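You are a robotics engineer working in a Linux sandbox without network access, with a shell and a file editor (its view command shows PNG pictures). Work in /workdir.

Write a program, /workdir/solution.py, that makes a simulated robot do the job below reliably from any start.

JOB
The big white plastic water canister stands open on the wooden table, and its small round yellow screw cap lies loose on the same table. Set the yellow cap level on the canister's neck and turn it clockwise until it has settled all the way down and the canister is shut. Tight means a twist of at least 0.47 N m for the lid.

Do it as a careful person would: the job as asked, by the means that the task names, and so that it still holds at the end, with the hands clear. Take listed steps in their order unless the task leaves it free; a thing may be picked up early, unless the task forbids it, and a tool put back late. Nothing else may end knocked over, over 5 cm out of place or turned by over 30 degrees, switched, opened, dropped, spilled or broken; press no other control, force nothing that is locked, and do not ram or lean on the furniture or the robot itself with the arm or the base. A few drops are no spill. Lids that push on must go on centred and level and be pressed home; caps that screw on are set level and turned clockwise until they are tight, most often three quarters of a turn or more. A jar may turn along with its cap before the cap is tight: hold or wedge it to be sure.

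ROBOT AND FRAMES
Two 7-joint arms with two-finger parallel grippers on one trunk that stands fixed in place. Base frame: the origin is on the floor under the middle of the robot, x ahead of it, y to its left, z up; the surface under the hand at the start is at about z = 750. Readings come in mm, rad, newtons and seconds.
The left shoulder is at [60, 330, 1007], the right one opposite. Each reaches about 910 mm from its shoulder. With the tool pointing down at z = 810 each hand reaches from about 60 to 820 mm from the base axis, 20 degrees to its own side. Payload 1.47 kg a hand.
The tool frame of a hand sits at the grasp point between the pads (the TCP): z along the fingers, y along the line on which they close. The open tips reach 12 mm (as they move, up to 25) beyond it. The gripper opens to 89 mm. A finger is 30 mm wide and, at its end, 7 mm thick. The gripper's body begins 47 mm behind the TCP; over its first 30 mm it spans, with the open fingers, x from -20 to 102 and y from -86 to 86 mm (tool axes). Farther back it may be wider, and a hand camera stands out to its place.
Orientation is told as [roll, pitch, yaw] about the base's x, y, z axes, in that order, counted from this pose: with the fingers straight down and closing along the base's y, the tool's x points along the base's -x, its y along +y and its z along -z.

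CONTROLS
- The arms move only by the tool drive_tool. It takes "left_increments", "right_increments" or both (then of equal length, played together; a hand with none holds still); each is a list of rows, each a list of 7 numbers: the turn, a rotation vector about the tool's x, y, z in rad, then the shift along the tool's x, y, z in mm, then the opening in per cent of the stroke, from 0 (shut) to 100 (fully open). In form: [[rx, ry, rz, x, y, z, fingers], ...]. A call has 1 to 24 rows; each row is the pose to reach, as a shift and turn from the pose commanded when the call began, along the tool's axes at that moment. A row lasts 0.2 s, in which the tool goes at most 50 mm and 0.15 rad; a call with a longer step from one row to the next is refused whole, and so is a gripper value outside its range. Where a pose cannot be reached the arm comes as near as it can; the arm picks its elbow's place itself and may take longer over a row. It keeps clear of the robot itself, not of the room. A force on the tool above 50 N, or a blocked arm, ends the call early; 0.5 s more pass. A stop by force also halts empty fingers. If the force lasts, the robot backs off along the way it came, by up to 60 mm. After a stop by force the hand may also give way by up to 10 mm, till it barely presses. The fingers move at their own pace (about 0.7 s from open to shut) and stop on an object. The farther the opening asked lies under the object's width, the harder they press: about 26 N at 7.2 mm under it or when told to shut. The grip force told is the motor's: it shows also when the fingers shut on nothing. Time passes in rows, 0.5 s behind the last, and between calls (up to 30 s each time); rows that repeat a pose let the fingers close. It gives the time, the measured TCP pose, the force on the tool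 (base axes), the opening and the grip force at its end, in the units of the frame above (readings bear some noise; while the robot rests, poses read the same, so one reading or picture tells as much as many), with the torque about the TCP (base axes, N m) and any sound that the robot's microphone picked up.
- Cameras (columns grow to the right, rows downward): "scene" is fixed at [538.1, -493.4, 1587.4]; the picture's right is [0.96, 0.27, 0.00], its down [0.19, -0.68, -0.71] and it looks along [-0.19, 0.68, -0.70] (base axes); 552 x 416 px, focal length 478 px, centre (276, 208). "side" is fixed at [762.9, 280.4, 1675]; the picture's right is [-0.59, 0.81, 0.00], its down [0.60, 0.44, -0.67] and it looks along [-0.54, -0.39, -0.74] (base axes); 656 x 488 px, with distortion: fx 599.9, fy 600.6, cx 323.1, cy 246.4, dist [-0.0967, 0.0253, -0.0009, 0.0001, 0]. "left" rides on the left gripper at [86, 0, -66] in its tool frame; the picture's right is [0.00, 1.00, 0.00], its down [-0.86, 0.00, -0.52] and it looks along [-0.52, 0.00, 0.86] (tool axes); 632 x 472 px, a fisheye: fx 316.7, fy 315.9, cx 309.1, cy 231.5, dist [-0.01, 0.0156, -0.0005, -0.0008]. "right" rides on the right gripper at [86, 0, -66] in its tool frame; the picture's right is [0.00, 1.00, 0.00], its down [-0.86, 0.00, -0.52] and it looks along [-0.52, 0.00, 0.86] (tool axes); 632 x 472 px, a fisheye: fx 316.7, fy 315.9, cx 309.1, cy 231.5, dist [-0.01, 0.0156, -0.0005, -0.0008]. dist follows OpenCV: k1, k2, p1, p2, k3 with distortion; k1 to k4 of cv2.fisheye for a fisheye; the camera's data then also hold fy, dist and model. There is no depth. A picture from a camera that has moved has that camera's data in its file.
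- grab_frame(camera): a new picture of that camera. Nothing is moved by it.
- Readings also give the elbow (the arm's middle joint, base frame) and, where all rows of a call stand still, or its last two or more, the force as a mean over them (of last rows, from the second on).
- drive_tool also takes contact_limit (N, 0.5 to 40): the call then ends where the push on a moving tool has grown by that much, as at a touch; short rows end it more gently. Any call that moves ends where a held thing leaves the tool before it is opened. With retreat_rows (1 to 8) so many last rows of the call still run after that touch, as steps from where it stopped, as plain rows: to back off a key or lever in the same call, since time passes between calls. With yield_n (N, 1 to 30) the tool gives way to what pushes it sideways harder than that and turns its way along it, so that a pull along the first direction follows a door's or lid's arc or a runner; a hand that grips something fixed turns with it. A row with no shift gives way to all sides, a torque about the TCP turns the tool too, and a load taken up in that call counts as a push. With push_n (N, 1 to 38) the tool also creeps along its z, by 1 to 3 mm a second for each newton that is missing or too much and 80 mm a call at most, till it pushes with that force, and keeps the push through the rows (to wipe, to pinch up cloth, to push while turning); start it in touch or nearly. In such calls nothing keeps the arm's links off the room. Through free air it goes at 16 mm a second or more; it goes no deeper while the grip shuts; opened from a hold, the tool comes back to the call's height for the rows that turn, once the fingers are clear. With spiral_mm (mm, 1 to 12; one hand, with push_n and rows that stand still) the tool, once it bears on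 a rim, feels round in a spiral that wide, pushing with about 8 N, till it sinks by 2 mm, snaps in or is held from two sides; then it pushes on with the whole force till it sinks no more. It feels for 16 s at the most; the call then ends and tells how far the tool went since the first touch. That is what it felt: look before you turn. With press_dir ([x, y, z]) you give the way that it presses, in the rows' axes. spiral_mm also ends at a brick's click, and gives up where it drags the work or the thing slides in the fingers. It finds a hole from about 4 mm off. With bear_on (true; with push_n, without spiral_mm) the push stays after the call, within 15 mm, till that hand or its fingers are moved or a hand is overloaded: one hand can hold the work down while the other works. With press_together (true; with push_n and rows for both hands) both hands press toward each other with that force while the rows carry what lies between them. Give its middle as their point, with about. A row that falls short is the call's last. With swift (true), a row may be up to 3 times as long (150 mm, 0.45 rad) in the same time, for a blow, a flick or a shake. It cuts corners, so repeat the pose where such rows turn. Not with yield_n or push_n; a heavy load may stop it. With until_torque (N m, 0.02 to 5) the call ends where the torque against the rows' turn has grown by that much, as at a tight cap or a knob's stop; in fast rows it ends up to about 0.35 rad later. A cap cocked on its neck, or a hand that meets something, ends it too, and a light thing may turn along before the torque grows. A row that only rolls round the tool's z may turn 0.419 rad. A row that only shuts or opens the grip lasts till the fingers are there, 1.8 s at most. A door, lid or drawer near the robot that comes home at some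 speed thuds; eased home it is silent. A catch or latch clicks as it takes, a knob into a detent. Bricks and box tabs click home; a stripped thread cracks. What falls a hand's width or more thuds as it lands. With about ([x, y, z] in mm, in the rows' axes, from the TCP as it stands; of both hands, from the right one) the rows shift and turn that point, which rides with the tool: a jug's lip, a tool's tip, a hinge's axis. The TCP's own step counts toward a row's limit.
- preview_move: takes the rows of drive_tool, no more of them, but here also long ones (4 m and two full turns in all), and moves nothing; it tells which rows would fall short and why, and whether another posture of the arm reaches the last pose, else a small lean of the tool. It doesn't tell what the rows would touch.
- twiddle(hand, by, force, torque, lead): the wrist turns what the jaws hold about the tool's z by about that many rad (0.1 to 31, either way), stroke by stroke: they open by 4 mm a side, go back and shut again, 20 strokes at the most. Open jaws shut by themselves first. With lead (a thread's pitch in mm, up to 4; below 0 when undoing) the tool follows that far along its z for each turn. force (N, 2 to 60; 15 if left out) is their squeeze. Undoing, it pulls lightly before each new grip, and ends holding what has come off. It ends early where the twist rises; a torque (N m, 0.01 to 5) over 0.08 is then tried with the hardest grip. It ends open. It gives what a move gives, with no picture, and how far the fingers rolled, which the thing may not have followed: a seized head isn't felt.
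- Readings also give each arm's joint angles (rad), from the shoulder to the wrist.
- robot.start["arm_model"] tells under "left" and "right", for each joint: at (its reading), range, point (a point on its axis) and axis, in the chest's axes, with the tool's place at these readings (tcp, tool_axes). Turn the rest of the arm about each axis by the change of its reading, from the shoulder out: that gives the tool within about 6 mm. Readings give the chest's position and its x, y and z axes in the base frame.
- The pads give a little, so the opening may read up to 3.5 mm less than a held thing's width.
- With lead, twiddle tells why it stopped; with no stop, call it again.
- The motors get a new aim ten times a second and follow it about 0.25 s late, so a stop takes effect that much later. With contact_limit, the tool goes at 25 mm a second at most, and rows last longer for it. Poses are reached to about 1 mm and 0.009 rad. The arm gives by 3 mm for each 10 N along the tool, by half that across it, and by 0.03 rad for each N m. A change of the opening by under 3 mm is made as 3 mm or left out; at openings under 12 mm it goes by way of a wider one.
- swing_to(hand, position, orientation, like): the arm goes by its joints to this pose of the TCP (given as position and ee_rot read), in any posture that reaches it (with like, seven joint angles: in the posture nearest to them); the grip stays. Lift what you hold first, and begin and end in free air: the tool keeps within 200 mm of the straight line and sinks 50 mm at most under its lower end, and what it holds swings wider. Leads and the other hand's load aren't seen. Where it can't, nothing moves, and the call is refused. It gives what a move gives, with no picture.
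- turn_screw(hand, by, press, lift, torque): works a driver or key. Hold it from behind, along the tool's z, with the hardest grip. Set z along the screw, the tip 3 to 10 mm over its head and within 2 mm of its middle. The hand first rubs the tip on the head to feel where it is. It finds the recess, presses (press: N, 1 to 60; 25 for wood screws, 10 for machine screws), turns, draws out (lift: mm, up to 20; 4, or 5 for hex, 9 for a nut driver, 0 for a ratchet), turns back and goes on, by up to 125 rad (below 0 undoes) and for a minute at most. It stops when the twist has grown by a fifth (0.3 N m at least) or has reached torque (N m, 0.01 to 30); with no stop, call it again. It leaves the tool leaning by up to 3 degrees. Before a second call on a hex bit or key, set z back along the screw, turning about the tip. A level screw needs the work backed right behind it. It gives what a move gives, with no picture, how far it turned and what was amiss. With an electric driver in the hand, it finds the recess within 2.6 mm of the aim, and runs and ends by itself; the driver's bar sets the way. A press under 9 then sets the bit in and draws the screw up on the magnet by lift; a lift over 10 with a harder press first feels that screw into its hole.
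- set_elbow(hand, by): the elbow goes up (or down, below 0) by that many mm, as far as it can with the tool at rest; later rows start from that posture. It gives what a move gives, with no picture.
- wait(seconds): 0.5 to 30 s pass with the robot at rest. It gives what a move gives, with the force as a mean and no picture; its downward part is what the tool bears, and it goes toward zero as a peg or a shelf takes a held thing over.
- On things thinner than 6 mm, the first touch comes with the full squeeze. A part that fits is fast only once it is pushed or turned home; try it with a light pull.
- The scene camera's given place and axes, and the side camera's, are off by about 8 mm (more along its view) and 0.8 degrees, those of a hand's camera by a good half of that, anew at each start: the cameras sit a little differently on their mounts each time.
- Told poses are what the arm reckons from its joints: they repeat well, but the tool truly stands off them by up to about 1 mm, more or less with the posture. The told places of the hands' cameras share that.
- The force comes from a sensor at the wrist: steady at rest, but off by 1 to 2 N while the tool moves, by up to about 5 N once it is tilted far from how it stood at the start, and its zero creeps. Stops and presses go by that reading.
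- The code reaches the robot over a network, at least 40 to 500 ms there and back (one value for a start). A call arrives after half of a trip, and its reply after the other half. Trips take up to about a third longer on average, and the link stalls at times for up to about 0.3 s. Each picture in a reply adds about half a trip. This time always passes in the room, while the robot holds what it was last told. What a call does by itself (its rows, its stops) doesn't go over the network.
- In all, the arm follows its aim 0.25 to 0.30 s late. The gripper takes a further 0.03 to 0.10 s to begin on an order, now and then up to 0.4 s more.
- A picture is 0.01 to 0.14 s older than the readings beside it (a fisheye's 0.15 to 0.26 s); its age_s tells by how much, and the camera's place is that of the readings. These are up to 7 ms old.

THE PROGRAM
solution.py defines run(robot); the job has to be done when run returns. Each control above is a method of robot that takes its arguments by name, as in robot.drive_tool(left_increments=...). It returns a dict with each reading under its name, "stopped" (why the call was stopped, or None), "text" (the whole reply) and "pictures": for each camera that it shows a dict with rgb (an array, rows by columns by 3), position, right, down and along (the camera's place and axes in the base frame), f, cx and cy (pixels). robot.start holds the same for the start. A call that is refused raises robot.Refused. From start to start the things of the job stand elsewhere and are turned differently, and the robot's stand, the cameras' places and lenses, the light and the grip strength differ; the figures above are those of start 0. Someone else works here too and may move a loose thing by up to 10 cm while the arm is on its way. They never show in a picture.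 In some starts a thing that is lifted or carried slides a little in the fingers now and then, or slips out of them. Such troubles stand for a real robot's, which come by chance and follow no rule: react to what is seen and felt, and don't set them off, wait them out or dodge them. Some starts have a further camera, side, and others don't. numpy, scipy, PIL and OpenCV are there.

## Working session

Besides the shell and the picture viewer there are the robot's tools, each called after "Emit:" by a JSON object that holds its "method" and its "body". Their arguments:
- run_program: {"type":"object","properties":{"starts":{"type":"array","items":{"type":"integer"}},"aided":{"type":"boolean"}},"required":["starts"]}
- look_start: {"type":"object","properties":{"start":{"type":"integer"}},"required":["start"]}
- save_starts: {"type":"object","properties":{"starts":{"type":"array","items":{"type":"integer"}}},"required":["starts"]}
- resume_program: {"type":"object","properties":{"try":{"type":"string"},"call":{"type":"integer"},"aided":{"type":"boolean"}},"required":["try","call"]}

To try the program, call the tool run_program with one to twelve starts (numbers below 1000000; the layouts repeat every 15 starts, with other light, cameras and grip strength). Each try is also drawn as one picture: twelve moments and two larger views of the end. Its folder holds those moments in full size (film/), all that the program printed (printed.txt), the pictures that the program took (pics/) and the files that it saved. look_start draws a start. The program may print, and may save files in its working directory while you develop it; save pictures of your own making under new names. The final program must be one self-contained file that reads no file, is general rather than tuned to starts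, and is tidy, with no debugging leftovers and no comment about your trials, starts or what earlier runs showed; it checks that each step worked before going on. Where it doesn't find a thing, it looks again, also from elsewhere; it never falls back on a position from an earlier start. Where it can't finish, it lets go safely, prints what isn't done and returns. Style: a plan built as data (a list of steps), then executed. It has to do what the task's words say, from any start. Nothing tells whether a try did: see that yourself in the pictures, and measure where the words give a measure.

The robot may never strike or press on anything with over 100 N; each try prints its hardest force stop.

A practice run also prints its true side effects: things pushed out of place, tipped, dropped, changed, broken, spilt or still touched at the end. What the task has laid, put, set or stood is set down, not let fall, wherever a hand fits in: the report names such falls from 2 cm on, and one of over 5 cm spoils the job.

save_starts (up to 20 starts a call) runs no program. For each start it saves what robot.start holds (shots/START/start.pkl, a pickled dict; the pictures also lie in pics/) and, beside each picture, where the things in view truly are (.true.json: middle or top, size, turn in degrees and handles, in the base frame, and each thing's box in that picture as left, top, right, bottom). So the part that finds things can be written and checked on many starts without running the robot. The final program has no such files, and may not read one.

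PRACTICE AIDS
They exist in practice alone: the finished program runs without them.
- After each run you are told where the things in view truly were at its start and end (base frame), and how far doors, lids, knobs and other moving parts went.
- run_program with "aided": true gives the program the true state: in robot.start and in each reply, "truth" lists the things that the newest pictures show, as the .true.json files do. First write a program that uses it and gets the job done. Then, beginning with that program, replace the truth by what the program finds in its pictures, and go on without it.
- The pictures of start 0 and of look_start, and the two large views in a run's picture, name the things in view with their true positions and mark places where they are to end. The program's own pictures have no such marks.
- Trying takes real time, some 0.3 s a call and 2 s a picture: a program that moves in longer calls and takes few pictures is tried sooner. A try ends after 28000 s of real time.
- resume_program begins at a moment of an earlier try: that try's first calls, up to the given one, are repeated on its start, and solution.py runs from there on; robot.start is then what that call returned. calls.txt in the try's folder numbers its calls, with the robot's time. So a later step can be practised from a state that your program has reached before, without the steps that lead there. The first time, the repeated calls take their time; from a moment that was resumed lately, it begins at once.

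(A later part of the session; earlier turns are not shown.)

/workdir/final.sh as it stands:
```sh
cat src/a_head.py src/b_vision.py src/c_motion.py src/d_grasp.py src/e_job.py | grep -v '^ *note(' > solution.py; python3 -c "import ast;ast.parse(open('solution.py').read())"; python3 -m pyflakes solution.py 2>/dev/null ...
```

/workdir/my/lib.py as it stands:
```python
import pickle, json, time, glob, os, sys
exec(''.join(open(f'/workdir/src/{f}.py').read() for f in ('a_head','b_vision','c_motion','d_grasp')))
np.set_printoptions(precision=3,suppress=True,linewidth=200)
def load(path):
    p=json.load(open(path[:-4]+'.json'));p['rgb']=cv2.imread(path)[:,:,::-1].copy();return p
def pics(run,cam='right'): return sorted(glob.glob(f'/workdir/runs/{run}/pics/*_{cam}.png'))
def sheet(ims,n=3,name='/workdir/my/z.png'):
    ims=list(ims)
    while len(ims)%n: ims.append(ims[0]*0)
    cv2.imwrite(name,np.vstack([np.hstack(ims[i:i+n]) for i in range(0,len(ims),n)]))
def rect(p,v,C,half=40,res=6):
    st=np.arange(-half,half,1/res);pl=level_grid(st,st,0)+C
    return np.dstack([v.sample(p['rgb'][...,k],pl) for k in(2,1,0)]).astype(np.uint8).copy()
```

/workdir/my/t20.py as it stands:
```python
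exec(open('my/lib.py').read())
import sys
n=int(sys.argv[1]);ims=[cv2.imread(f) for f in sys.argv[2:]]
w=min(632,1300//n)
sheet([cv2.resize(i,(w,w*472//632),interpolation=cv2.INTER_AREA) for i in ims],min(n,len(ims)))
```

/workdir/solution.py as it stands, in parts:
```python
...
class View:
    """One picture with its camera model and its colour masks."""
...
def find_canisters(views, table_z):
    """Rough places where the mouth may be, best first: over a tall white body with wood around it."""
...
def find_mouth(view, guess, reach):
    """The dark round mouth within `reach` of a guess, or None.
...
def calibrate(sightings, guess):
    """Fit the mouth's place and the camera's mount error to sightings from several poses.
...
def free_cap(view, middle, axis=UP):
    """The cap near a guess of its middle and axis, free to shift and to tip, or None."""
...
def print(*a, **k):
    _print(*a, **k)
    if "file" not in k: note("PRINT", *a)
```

```bash
cd /workdir && sh final.sh && grep -n "note\|open(\|np.load\|truth\|pickle\|TODO\|debug\|trial" solution.py; awk 'length>120' solution.py; sed -n '/^# -* the job/,$p' solution.py | sed -n 95,345p
```

```text
1036 solution.py
    def shut_on_cap(self):
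        self.hand.fingers(0.0)
        if not self.grips_cap:
            raise Trouble(f"the fingers shut to {self.hand.opening:.0f} mm, which is not the cap's width")

    def check_grip(self):
        if not self.grips_cap:
            raise Trouble("the cap has left the fingers")

    def set_down(self, middle, grasp):
        """Carry the held cap to a place, lower it until it rests, and let go."""
        self.travel(middle, grasp)
        self.hand.move(grasp_pose(self.hand, middle + UP * 20, grasp)[0], contact_limit=6.0)
        self.lower(middle - UP * 20, grasp)
        self.check_grip()
        self.hand.fingers(GRASP_GAP)
        self.rise()

    # ---- looking

    def sight_mouth(self, guess, reach, roll, lean, distance):
        """Point the tool at a guess of the mouth; returns the mouth as seen within `reach` of it, or None."""
        axes = tool_axes(self.hand.heading_at(guess, roll), lean)
        self.rise()
        self.hand.go(self.hand.within_reach(guess - axes[:, 2] * distance, axes), roll, lean)
        return find_mouth(self.hand.look(), guess, reach)

    def view_from_above(self, place, height=430.0):
        hand, lean = self.hand, -0.3
        axes = tool_axes(hand.heading_at(np.r_[place[:2], 0.0], 0.0), lean)
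        self.rise()
        hand.go(hand.within_reach(np.r_[place[:2], self.table_z + height] - axes @ CAMERA_IN_TOOL, axes), 0.0, lean)
        return hand.look()

    def survey(self):
        """Views of the table: those at hand if there are any, else new ones from the next lookout."""
        if not self.views:
            ahead, aside = LOOKOUTS[self.looks % len(LOOKOUTS)]
            lookout = np.array([ahead, aside * np.sign(SHOULDERS[self.hand.side][1])])
            self.views = [self.view_from_above(lookout, 540.0), self.other.look()]
            self.looks += 1
        return self.views

    def spot_cap(self):
        """The cap on the table and the room around it, as seen from straight above."""
        for guess in find_caps(self.survey(), self.table_z)[:3]:
            for _ in range(3):
                view = self.view_from_above(guess)
                cap = lying_cap(view, guess, 160.0, self.table_z)
                if cap is None:
                    break
                if apart(cap.middle, guess) < 30:
                    return cap, Room(view, cap.middle, self.mouth, self.table_z)
                guess = cap.middle
        raise Trouble("the cap is not in sight")

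    def refine_cap(self, reach):
        """Correct the lying cap's place by a close look; returns that view and the cap as fitted in it, or None."""
        view = self.hand.look()
        cap = free_cap(view, *self.cap)
        if cap is None:
            return None
        if apart(cap.middle, self.cap.middle) > reach:
            raise Trouble("the cap has moved")
        self.cap.middle[:2] = cap.middle[:2]
        return view, cap

    def orient_cap(self, view, seen):
        """Point the cap's axis at its closed end: as it was set down if it stands so on its side, else as seen."""
        axis = self.cap.axis
        as_set_down = abs(axis[2]) < 0.5 and self.tipped_axis is not None and abs(axis @ self.tipped_axis) > 0.7
        closed = self.tipped_axis if as_set_down else closed_end(view, seen)
        self.cap = CapSighting(self.cap.middle, axis * np.sign(axis @ closed))

    def refine_hold(self, view):
        """Correct the hold for a cap that has slid or tipped in the fingers; returns where its middle is."""
        hand = self.hand
        self.check_grip()
        cap = free_cap(view, hand.position + hand.axes @ self.hold.offset)
        if cap is None:
            raise Trouble("the cap is not seen between the fingers")
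        tilt = np.cross(UP, cap.axis) @ hand.axes[:, 1]
        lean = np.clip(hand.lean + tilt, -0.4, LEAN_RANGE[1]) if abs(tilt) > 0.05 else self.hold.lean
        self.hold = Grasp(self.hold.roll, lean, hand.axes.T @ (cap.middle - hand.position))
        return cap.middle

    def check_cap_on_neck(self):
        """Make sure by eye that the cap sits level and low on the neck."""
        cap = free_cap(self.hand.look(), self.cap.middle)
        if cap is None or np.linalg.norm(cap.middle - self.cap.middle) > 8.0 or cap.axis[2] < np.cos(0.15):
            raise Trouble("the cap is not seen level on the neck")

    # ---- handling the cap

    def approach_cap(self):
        """Hover over the planned grasp and look closely."""
        self.hand.gap = GRASP_GAP
        self.travel(self.cap.middle, self.grasp)
        if self.hand.position[2] > self.cap.middle[2] + 100:
            self.bring(self.cap.middle + UP * 60, self.grasp)
        sighting = self.refine_cap(20.0)
        if sighting is None:
            raise Trouble("the cap is no longer where it was seen")
        return sighting

    def take_cap(self):
        """From the hover, go down around the cap and shut the fingers on it."""
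        self.stage, self.tipped_axis = Stage.LOST, None
        self.bring(self.cap.middle, self.grasp)
        self.refine_cap(8.0)
        if apart(self.cap.middle, self.hand.position + self.hand.axes @ self.grasp.offset) > 1.5:
            self.bring(self.cap.middle, self.grasp)
        self.shut_on_cap()

    def regrip(self, roll):
        """Take the cap on the neck anew, upright and centred; returns the twist read with the fingers still open."""
        hand, grasp = self.hand, flat_grasp(roll)
        hand.fingers(REGRIP_GAP)
        hand.go(grasp_pose(hand, self.cap.middle + UP * 10, grasp)[0], roll, 0.0)
        self.check_cap_on_neck()
        self.bring(self.cap.middle, grasp, within=0.5)
        idle_twist = hand.twist
        self.shut_on_cap()
        return idle_twist

    # ---- the steps of the plan

    def find_canister(self):
        self.park(self.other)
        for guess in find_canisters(self.survey(), self.table_z)[:2]:
            self.first_sighting = self.sight_mouth(guess, 110.0, *FAR_VIEW)
            if self.first_sighting:
                self.mouth = self.first_sighting.middle
                return
        raise Trouble("the canister's open mouth is not in sight")

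    def calibrate_camera(self):
        sightings = [self.first_sighting, *(self.sight_mouth(self.mouth, 30.0, *pose) for pose in MOUTH_VIEWS)]
        sightings = [sighting for sighting in sightings if sighting]
        fit = calibrate(sightings, self.mouth)
        if fit is None:
            self.mouth = None
            raise Trouble("the views of the mouth disagree")
        self.mouth, self.hand.mount = fit
        self.table_z = self.mouth[2] - MOUTH_HEIGHT
        self.views += [sighting.view for sighting in sightings]

    def locate_cap(self):
        """Find the cap, on the neck if it has fallen there, and end hovering over it."""
        on_neck = free_cap(self.survey()[0], self.on_rim - UP * SEAT_DEPTH / 2)
        if on_neck:
            self.cap, self.grasp = on_neck, flat_grasp(FIRST_ROLL)
            self.approach_cap()
        else:
            self.cap, self.room = self.spot_cap()
            self.grasp = choose_grasp(self.hand, self.cap, self.room)
            if self.grasp is None:
                if choose_grasp(self.other, self.cap, self.room):
                    self.change_hands()
                raise Trouble("the cap is out of this hand's reach")
            self.orient_cap(*self.approach_cap())
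        self.stage, self.views, self.looks = Stage.FOUND, [], 0

    def lay_cap_ready(self):
        """Tip the cap toward upright and set it down where there is room for a hand that reaches the mouth."""
        hand = self.hand
        next_hand = hand if self.cap.axis[2] < 0.5 or self.reaches_mouth(hand) else self.other
        tipping = choose_tipping(hand, self.cap, self.room)
        spot = choose_spot(hand, next_hand, self.cap.middle, self.room)
        self.stage = Stage.LOST
        if tipping is None or spot is None:
            raise Trouble("there is no room for that")
        (self.grasp, lean, tilt), (place, roll) = tipping, spot
        self.approach_cap()
        self.take_cap()
        hinge = tool_axes(hand.heading_at(place, roll), 0.0)[:, 1]
        height = CAP_RADIUS * abs(np.sin(tilt)) + CAP_HEIGHT / 2 * abs(np.cos(tilt))
        self.set_down(np.r_[place[:2], self.table_z + height], Grasp(roll, lean, self.grasp.offset))
        self.tipped_axis = Rotation.from_rotvec(hinge * tilt).apply(UP)
        if next_hand is not hand:
            self.change_hands()

    def pick_cap(self):
        self.take_cap()
        self.hold, self.stage = self.grasp._replace(roll=FIRST_ROLL), Stage.HELD
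        self.rise()

    def seat_cap(self):
        hand = self.hand
        if not self.reaches_mouth(hand):
            self.stage = Stage.LOST
            raise Trouble("the canister is out of this hand's reach")
        self.travel(self.mouth, self.hold)
        view = hand.look()
        self.refine_hold(view)
        found = find_mouth(view, self.mouth, 8.0)
        if found is None:
            self.mouth = None
            raise Trouble("the mouth is no longer where it was seen")
        self.mouth = found.middle
        self.bring(self.on_rim + UP * 5, self.hold, within=0.5)
        self.lower(self.on_rim - UP * (SEAT_DEPTH + 8), self.hold)
        depth = self.on_rim[2] - self.refine_hold(hand.look())[2]
        if depth < SEAT_DEPTH - 5:
            hand.drive([np.zeros(6)] * 3, push_n=5.0, spiral_mm=4.0, press_dir=list(hand.axes.T @ -UP))
            depth = self.on_rim[2] - self.refine_hold(hand.look())[2]
        if abs(depth - SEAT_DEPTH) > 5:
            self.stage = Stage.LOST
            raise Trouble("the cap did not slip over the neck")
        self.cap, self.turned = CapSighting(self.on_rim - UP * depth, UP), 0.0
        self.stage = Stage.SEATED

    def run_down(self):
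        """Turn the cap clockwise until it is snug; turn it back if it binds too early."""
        hand = self.hand
        for _ in range(2):
            self.regrip(FIRST_ROLL)
            for _ in range(2):
                roll, z = hand.roll, hand.position[2]
                stopped = hand.drive([[0, 0, 0.1 * row, 0, 0, 0] for row in range(1, 25)],
                                     push_n=4.0, until_torque=SNUG_TWIST)
                self.turned += wrap(roll - hand.roll)
                self.cap.middle[2] += hand.position[2] - z
                if stopped and self.turned < LEAST_TURN:
                    hand.move(hand.position, ROLL_LIMIT)
                    self.turned = 0.0
                    raise Trouble("the cap binds too early")
                if stopped:
                    self.stage = Stage.SNUG
                    return
        raise Trouble("the cap turns without getting tight")

    def tighten(self):
        """Turn on in small steps, pressing the canister down, until the twist has twice been felt high enough."""
        hand = self.hand
        idle_twist = self.regrip(np.clip(hand.roll, -1.5, FIRST_ROLL))
        twists = [0.0]
        for _ in range(9):
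            hand.drive([[0, 0, 0.02 * row, 0, 0, 0] for row in (1, 2)], push_n=HOLD_DOWN, bear_on=True)
            twists = sorted(twists + [hand.twist - idle_twist])
            if twists[-2] > AIMED_TWIST:
                break
        if twists[-1] < SNUG_TWIST:
            self.stage = Stage.SEATED
        if twists[-2] < SURE_TWIST:
            raise Trouble(f"the twist reached only {twists[-2]:.2f} N m")
        self.stage = Stage.TIGHT

    def withdraw(self):
        self.hand.fingers(REGRIP_GAP)
        self.travel(self.cap.middle, flat_grasp(np.clip(self.hand.roll, -ROLL_LIMIT, ROLL_LIMIT)))
```

```bash
cd /workdir && python3 - <<'EOF'
p='src/e_job.py'; s=open(p).read()
for head,doc in {
"def find_canister(self):":"Pick the canister out of the views, and confirm its open mouth from nearby.",
"def calibrate_camera(self):":"Look at the mouth from several sides, to learn its place and how the camera sits on the hand.",
"def pick_cap(self):":"Grasp the cap and lift it above the neck's height.",
"def seat_cap(self):":"Lower the cap, level and centred, over the neck; feel round for it if the cap stays on the rim.",
"def withdraw(self):":"Let go, look at the shut canister from above, and park the hand.",
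"def view_from_above(self, place, height=430.0):":"A view with the camera straight over a place, so high above the table.",
}.items():
    assert s.count(head)==1
    s=s.replace(head+"\n",head+f'\n        """{doc}"""\n')
open(p,'w').write(s)
EOF
cp src/* src_v3/; sh final.sh; awk 'length>120' solution.py; grep -c note solution.py; sed -n '/^Step = /,$p' solution.py | head -14; md5sum solution.py
```

```text
1042 solution.py
0
Step = namedtuple("Step", "aim action reached tries")
PLAN = [
    Step("find the canister", Job.find_canister, lambda job: job.mouth is not None, 8),
    Step("measure its mouth", Job.calibrate_camera, lambda job: job.hand.mount is not None, 5),
    Step("find the cap", Job.locate_cap, lambda job: job.stage >= Stage.FOUND, 12),
    Step("lay the cap ready", Job.lay_cap_ready, lambda job: job.stage >= Stage.HELD or job.cap_is_ready, 7),
    Step("pick the cap up", Job.pick_cap, lambda job: job.stage >= Stage.HELD, 6),
    Step("set the cap on the neck", Job.seat_cap, lambda job: job.stage >= Stage.SEATED, 7),
    Step("screw the cap down", Job.run_down, lambda job: job.stage >= Stage.SNUG, 3),
    Step("tighten the cap", Job.tighten, lambda job: job.stage >= Stage.TIGHT, 2),
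    Step("check it and take the hand away", Job.withdraw, lambda job: job.stage >= Stage.DONE, 2),
]


d057befacf1994f756c34088229c5d22  solution.py
```

Emit:
{"method": "run_program", "body": {"starts": [7305,7306,7307,7308,7309,7310,7311,7312,7313,7314]}}

```text
start 7305: the program ran to its end; ended at 119 s after 55 calls; force stops 0; side effects: none; picture: runs/042_start7305/film.png
truly, at the start (base frame, mm): deionised water jug middle [493.0, 84.0, 884.0], turned 61.0 degrees
truly, at the end (base frame, mm): deionised water jug middle [493.0, 85.0, 884.0], turned 60.0 degrees; lid middle [493.0, 85.0, 1011.0], turned 126.0 degrees
The cap is on the canister and tight.

start 7306: the program ran to its end; ended at 123 s after 55 calls; force stops 0; side effects: none; picture: runs/042_start7306/film.png
truly, at the start (base frame, mm): deionised water jug middle [498.0, 49.0, 884.0], turned -94.0 degrees
truly, at the end (base frame, mm): deionised water jug middle [498.0, 49.0, 884.0], turned -94.0 degrees; lid middle [498.0, 49.0, 1011.0], turned 66.0 degrees
The cap is on the canister and tight.

start 7307: the program ran to its end; ended at 123 s after 54 calls; force stops 0; side effects: none; picture: runs/042_start7307/film.png
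truly, at the start (base frame, mm): deionised water jug middle [514.0, 57.0, 884.0], turned -106.0 degrees
truly, at the end (base frame, mm): deionised water jug middle [514.0, 57.0, 884.0], turned -106.0 degrees; lid middle [514.0, 57.0, 1011.0], turned 98.0 degrees
The cap is on the canister and tight.

start 7308: the program ran to its end; ended at 122 s after 57 calls; force stops 0; side effects: none; picture: runs/042_start7308/film.png
truly, at the start (base frame, mm): deionised water jug middle [496.0, 87.0, 884.0], turned 34.0 degrees
truly, at the end (base frame, mm): deionised water jug middle [495.0, 88.0, 884.0], turned 33.0 degrees; lid middle [495.0, 88.0, 1011.0], turned 103.0 degrees
The cap is on the canister and tight.

start 7309: the program ran to its end; ended at 113 s after 56 calls; force stops 0; side effects: none; picture: runs/042_start7309/film.png
truly, at the start (base frame, mm): deionised water jug middle [510.0, 83.0, 884.0], turned 16.0 degrees
truly, at the end (base frame, mm): deionised water jug middle [510.0, 83.0, 884.0], turned 16.0 degrees; lid middle [510.0, 83.0, 1011.0], turned 101.0 degrees
The cap is on the canister and tight.

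start 7310: the program ran to its end; ended at 126 s after 56 calls; force stops 0; side effects: none; picture: runs/042_start7310/film.png
truly, at the start (base frame, mm): deionised water jug middle [456.0, 142.0, 884.0], turned -180.0 degrees; shoe stacker middle [591.0, -195.0, 824.0], turned -92.0 degrees
truly, at the end (base frame, mm): deionised water jug middle [456.0, 142.0, 884.0], turned -180.0 degrees; lid middle [456.0, 142.0, 1011.0], turned -73.0 degrees; small spray bottle trigger middle [475.0, -515.0, 930.0], turned to -0.0 degrees (shut 0.0, open 20.0)
truly, parts that move: small spray bottle trigger turns from 0 (shut) to 20 (open) degrees: -0 at the start, -0 to -0 on the way, -0 at the end
The cap is on the canister and tight.

start 7311: the program ran to its end; ended at 107 s after 55 calls; force stops 0; side effects: none; picture: runs/042_start7311/film.png
truly, at the start (base frame, mm): deionised water jug middle [462.0, 130.0, 884.0], turned -92.0 degrees
truly, at the end (base frame, mm): deionised water jug middle [462.0, 130.0, 884.0], turned -92.0 degrees; lid middle [462.0, 130.0, 1011.0], turned 74.0 degrees; small spray bottle trigger middle [475.0, -615.0, 930.0], turned to -0.0 degrees (shut 0.0, open 20.0)
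truly, parts that move: small spray bottle trigger turns from 0 (shut) to 20 (open) degrees: -0 at the start, -0 to -0 on the way, -0 at the end
The cap is on the canister and tight.

start 7312: the program ran to its end; ended at 112 s after 57 calls; force stops 0; side effects: none; picture: runs/042_start7312/film.png
truly, at the start (base frame, mm): deionised water jug middle [512.0, 95.0, 884.0], turned 143.0 degrees; lid middle [510.0, -70.0, 761.0], turned -90.0 degrees
truly, at the end (base frame, mm): deionised water jug middle [512.0, 95.0, 884.0], turned 143.0 degrees; lid middle [512.0, 95.0, 1011.0], turned 68.0 degrees
The cap is on the canister and tight.

start 7313: the program ran to its end; ended at 104 s after 52 calls; force stops 0; side effects: none; picture: runs/042_start7313/film.png
truly, at the start (base frame, mm): deionised water jug middle [548.0, 56.0, 884.0], turned -94.0 degrees
truly, at the end (base frame, mm): deionised water jug middle [548.0, 56.0, 884.0], turned -94.0 degrees
The cap is on the canister and tight.

start 7314: the program ran to its end; ended at 115 s after 57 calls; force stops 0; side effects: none; picture: runs/042_start7314/film.png
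truly, at the start (base frame, mm): deionised water jug middle [562.0, 38.0, 884.0], turned -81.0 degrees
truly, at the end (base frame, mm): deionised water jug middle [562.0, 38.0, 884.0], turned -82.0 degrees
The cap is on the canister and tight.
```

Emit:
{"method": "run_program", "body": {"starts": [7315,7316,7317,7318,7319,51230,51233,51234,51238,51239]}}

```text
start 7315: the program ran to its end; ended at 109 s after 56 calls; force stops 0; side effects: none; picture: runs/043_start7315/film.png
truly, at the start (base frame, mm): deionised water jug middle [464.0, 33.0, 884.0], turned 76.0 degrees
truly, at the end (base frame, mm): deionised water jug middle [464.0, 33.0, 884.0], turned 76.0 degrees; lid middle [464.0, 33.0, 1011.0], turned 132.0 degrees
The cap is on the canister and tight.

start 7316: the program ran to its end; ended at 118 s after 53 calls; force stops 0; side effects: none; picture: runs/043_start7316/film.png
truly, at the start (base frame, mm): deionised water jug middle [506.0, 68.0, 884.0], turned -91.0 degrees; lid middle [460.0, -120.0, 761.0], turned -90.0 degrees
truly, at the end (base frame, mm): deionised water jug middle [506.0, 68.0, 884.0], turned -91.0 degrees; lid middle [506.0, 68.0, 1011.0], turned 74.0 degrees
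The cap is on the canister and tight.

start 7317: the program ran to its end; ended at 103 s after 54 calls; force stops 0; side effects: none; picture: runs/043_start7317/film.png
truly, at the start (base frame, mm): deionised water jug middle [455.0, 36.0, 884.0], turned -37.0 degrees
truly, at the end (base frame, mm): deionised water jug middle [455.0, 36.0, 884.0], turned -37.0 degrees; lid middle [455.0, 36.0, 1011.0], turned 80.0 degrees
The cap is on the canister and tight.

start 7318: the program ran to its end; ended at 108 s after 56 calls; force stops 0; side effects: none; picture: runs/043_start7318/film.png
truly, at the start (base frame, mm): deionised water jug middle [474.0, 42.0, 884.0], turned 95.0 degrees
truly, at the end (base frame, mm): deionised water jug middle [474.0, 42.0, 884.0], turned 94.0 degrees; lid middle [474.0, 42.0, 1011.0], turned -113.0 degrees
The cap is on the canister and tight.

start 7319: the program ran to its end; ended at 103 s after 56 calls; force stops 0; side effects: none; picture: runs/043_start7319/film.png
truly, at the start (base frame, mm): deionised water jug middle [497.0, 108.0, 884.0], turned -58.0 degrees
truly, at the end (base frame, mm): deionised water jug middle [497.0, 108.0, 884.0], turned -58.0 degrees; lid middle [497.0, 108.0, 1011.0], turned 100.0 degrees
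The cap is on the canister and tight.

start 51230: the program ran to its end; ended at 108 s after 56 calls; force stops 0; side effects: none; picture: runs/043_start51230/film.png
truly, at the start (base frame, mm): deionised water jug middle [456.0, 142.0, 884.0], turned -180.0 degrees; shoe stacker middle [591.0, -195.0, 824.0], turned -92.0 degrees
truly, at the end (base frame, mm): deionised water jug middle [456.0, 142.0, 884.0], turned -180.0 degrees; lid middle [456.0, 142.0, 1011.0], turned -93.0 degrees; small spray bottle trigger middle [475.0, -515.0, 930.0], turned to -0.0 degrees (shut 0.0, open 20.0)
truly, parts that move: small spray bottle trigger turns from 0 (shut) to 20 (open) degrees: -0 at the start, -0 to -0 on the way, -0 at the end
The cap is on the canister and tight.

start 51233: the program ran to its end; ended at 105 s after 54 calls; force stops 0; side effects: none; picture: runs/043_start51233/film.png
truly, at the start (base frame, mm): deionised water jug middle [548.0, 56.0, 884.0], turned -94.0 degrees
truly, at the end (base frame, mm): deionised water jug middle [548.0, 57.0, 884.0], turned -96.0 degrees
The cap is on the canister and tight.

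start 51234: the program ran to its end; ended at 104 s after 58 calls; force stops 0; side effects: none; picture: runs/043_start51234/film.png
truly, at the start (base frame, mm): deionised water jug middle [562.0, 38.0, 884.0], turned -81.0 degrees
truly, at the end (base frame, mm): deionised water jug middle [562.0, 38.0, 884.0], turned -82.0 degrees
The cap is on the canister and tight.

start 51238: the program ran to its end; ended at 108 s after 57 calls; force stops 0; side effects: none; picture: runs/043_start51238/film.png
truly, at the start (base frame, mm): deionised water jug middle [474.0, 42.0, 884.0], turned 95.0 degrees
truly, at the end (base frame, mm): deionised water jug middle [474.0, 42.0, 884.0], turned 95.0 degrees; lid middle [474.0, 42.0, 1011.0], turned -87.0 degrees
The cap is on the canister and tight.

start 51239: the program ran to its end; ended at 102 s after 58 calls; force stops 0; side effects: none; picture: runs/043_start51239/film.png
truly, at the start (base frame, mm): deionised water jug middle [497.0, 108.0, 884.0], turned -58.0 degrees
truly, at the end (base frame, mm): deionised water jug middle [497.0, 108.0, 884.0], turned -59.0 degrees; lid middle [497.0, 108.0, 1011.0], turned 97.0 degrees
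The cap is on the canister and tight.
```

```bash
cd /workdir && python3 my/t20.py 4 $(for r in 042_start7313 042_start7314 043_start51233 043_start51234; do ls runs/$r/film/11_*; done) $(for r in 042_start7313 042_start7314 043_start51233 043_start51234; do ls runs/$r/pics/*_right.png | tail -1; done); ls runs/042_start7313; sed -n 30,40p runs/042_start7313/calls.txt | cut -c1-200; cat > my/t34.py <<'EOF'
exec(open('my/lib.py').read())
for d in sorted(glob.glob('runs/04[23]_start*')):
    P=pics(d[5:]);S=[]
    g=find_canisters([View(load(d+f'/pics/000_{c}.png')) for c in ('right','left')],750.)[0]
    g=find_mouth(View(load(P[1])),g,110.).middle
    S=[s for s in (find_mouth(View(load(f)),g,30.) for f in P[1:6]) if s]
    M,m=calibrate(S,g)
    offs=[]
    for f in P[8:]:
        v=View(load(f),m);tool=v.told_axes@np.array([[0,1,0],[-.857,0,-.515],[-.515,0,.857]]);tcp=v.told_position+tool@np.array([-86,0,66])
        guess=tcp+tool[:,2]*16.5 if f!=P[-1] else np.r_[M[:2],1011]
        c=free_cap(v,guess); offs.append((c, c and (tool.T@(c.middle-tcp))[2]))
    last=offs[-1][0]
    print(d[5:],'views',len(P),'in hand',[round(float(o[1])) if o[0] else None for o in offs[:3]],'z at seating',[round(float(o[0].middle[2]-M[2]+1005.7)) for o in offs[2:-3] if o[0]],'end z %.0f tilt %.1f'%(last.middle[2]-M[2]+1005.7,np.degrees(np.arccos(last.axis[2]))))
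EOF
python3 my/t34.py; md5sum solution.py
```

```text
calls.txt
film
film.png
pics
printed.txt
solution.py
30 66.1 s grab_frame
31 67.4 s drive_tool
32 68.7 s drive_tool
33 68.9 s grab_frame
34 70.6 s drive_tool
35 72.2 s drive_tool
36 77.7 s drive_tool
37 82.6 s drive_tool
38 83.7 s drive_tool
39 85.6 s drive_tool
40 85.8 s grab_frame
042_start7305 views 14 in hand [17, 17, 18] z at seating [1012] end z 1011 tilt 1.1
042_start7306 views 15 in hand [18, 18, 18] z at seating [1027, 1012] end z 1011 tilt 1.2
042_start7307 views 14 in hand [19, 15, 15] z at seating [1012] end z 1010 tilt 0.6
042_start7308 views 15 in hand [17, 16, 16] z at seating [1028, 1012] end z 1011 tilt 1.1
042_start7309 views 14 in hand [18, 13, 13] z at seating [1012] end z 1010 tilt 1.1
042_start7310 views 14 in hand [23, 20, 20] z at seating [1013] end z 1011 tilt 0.1
042_start7311 views 15 in hand [18, 18, 18] z at seating [1027, 1011] end z 1010 tilt 1.0
042_start7312 views 15 in hand [18, 18, 18] z at seating [1028, 1012] end z 1010 tilt 1.2
042_start7313 views 14 in hand [18, 19, 19] z at seating [1012] end z 1010 tilt 0.4
042_start7314 views 14 in hand [17, 17, 18] z at seating [1012] end z 1010 tilt 1.0
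043_start51230 views 15 in hand [22, 23, 23] z at seating [1027, 1012] end z 1011 tilt 1.0
043_start51233 views 14 in hand [18, 18, 18] z at seating [1012] end z 1010 tilt 0.5
043_start51234 views 15 in hand [18, 18, 18] z at seating [1027, 1012] end z 1010 tilt 0.6
043_start51238 views 14 in hand [18, 19, 18] z at seating [1011] end z 1010 tilt 0.2
043_start51239 views 14 in hand [18, 18, 18] z at seating [1012] end z 1010 tilt 0.4
043_start7315 views 14 in hand [19, 19, 19] z at seating [1012] end z 1010 tilt 0.5
043_start7316 views 14 in hand [18, 18, 18] z at seating [1012] end z 1010 tilt 1.0
043_start7317 views 14 in hand [19, 18, 18] z at seating [1012] end z 1010 tilt 1.2
043_start7318 views 14 in hand [18, 19, 19] z at seating [1012] end z 1011 tilt 1.3
043_start7319 views 14 in hand [17, 8, 8] z at seating [1013] end z 1011 tilt 0.5
d057befacf1994f756c34088229c5d22  solution.py
```

View /workdir/my/z.png

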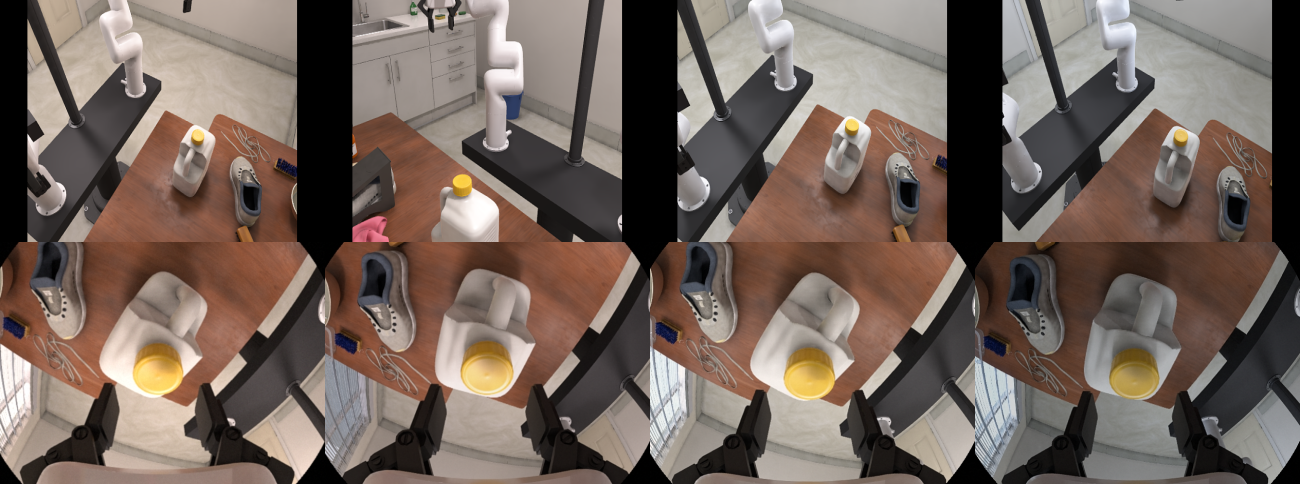

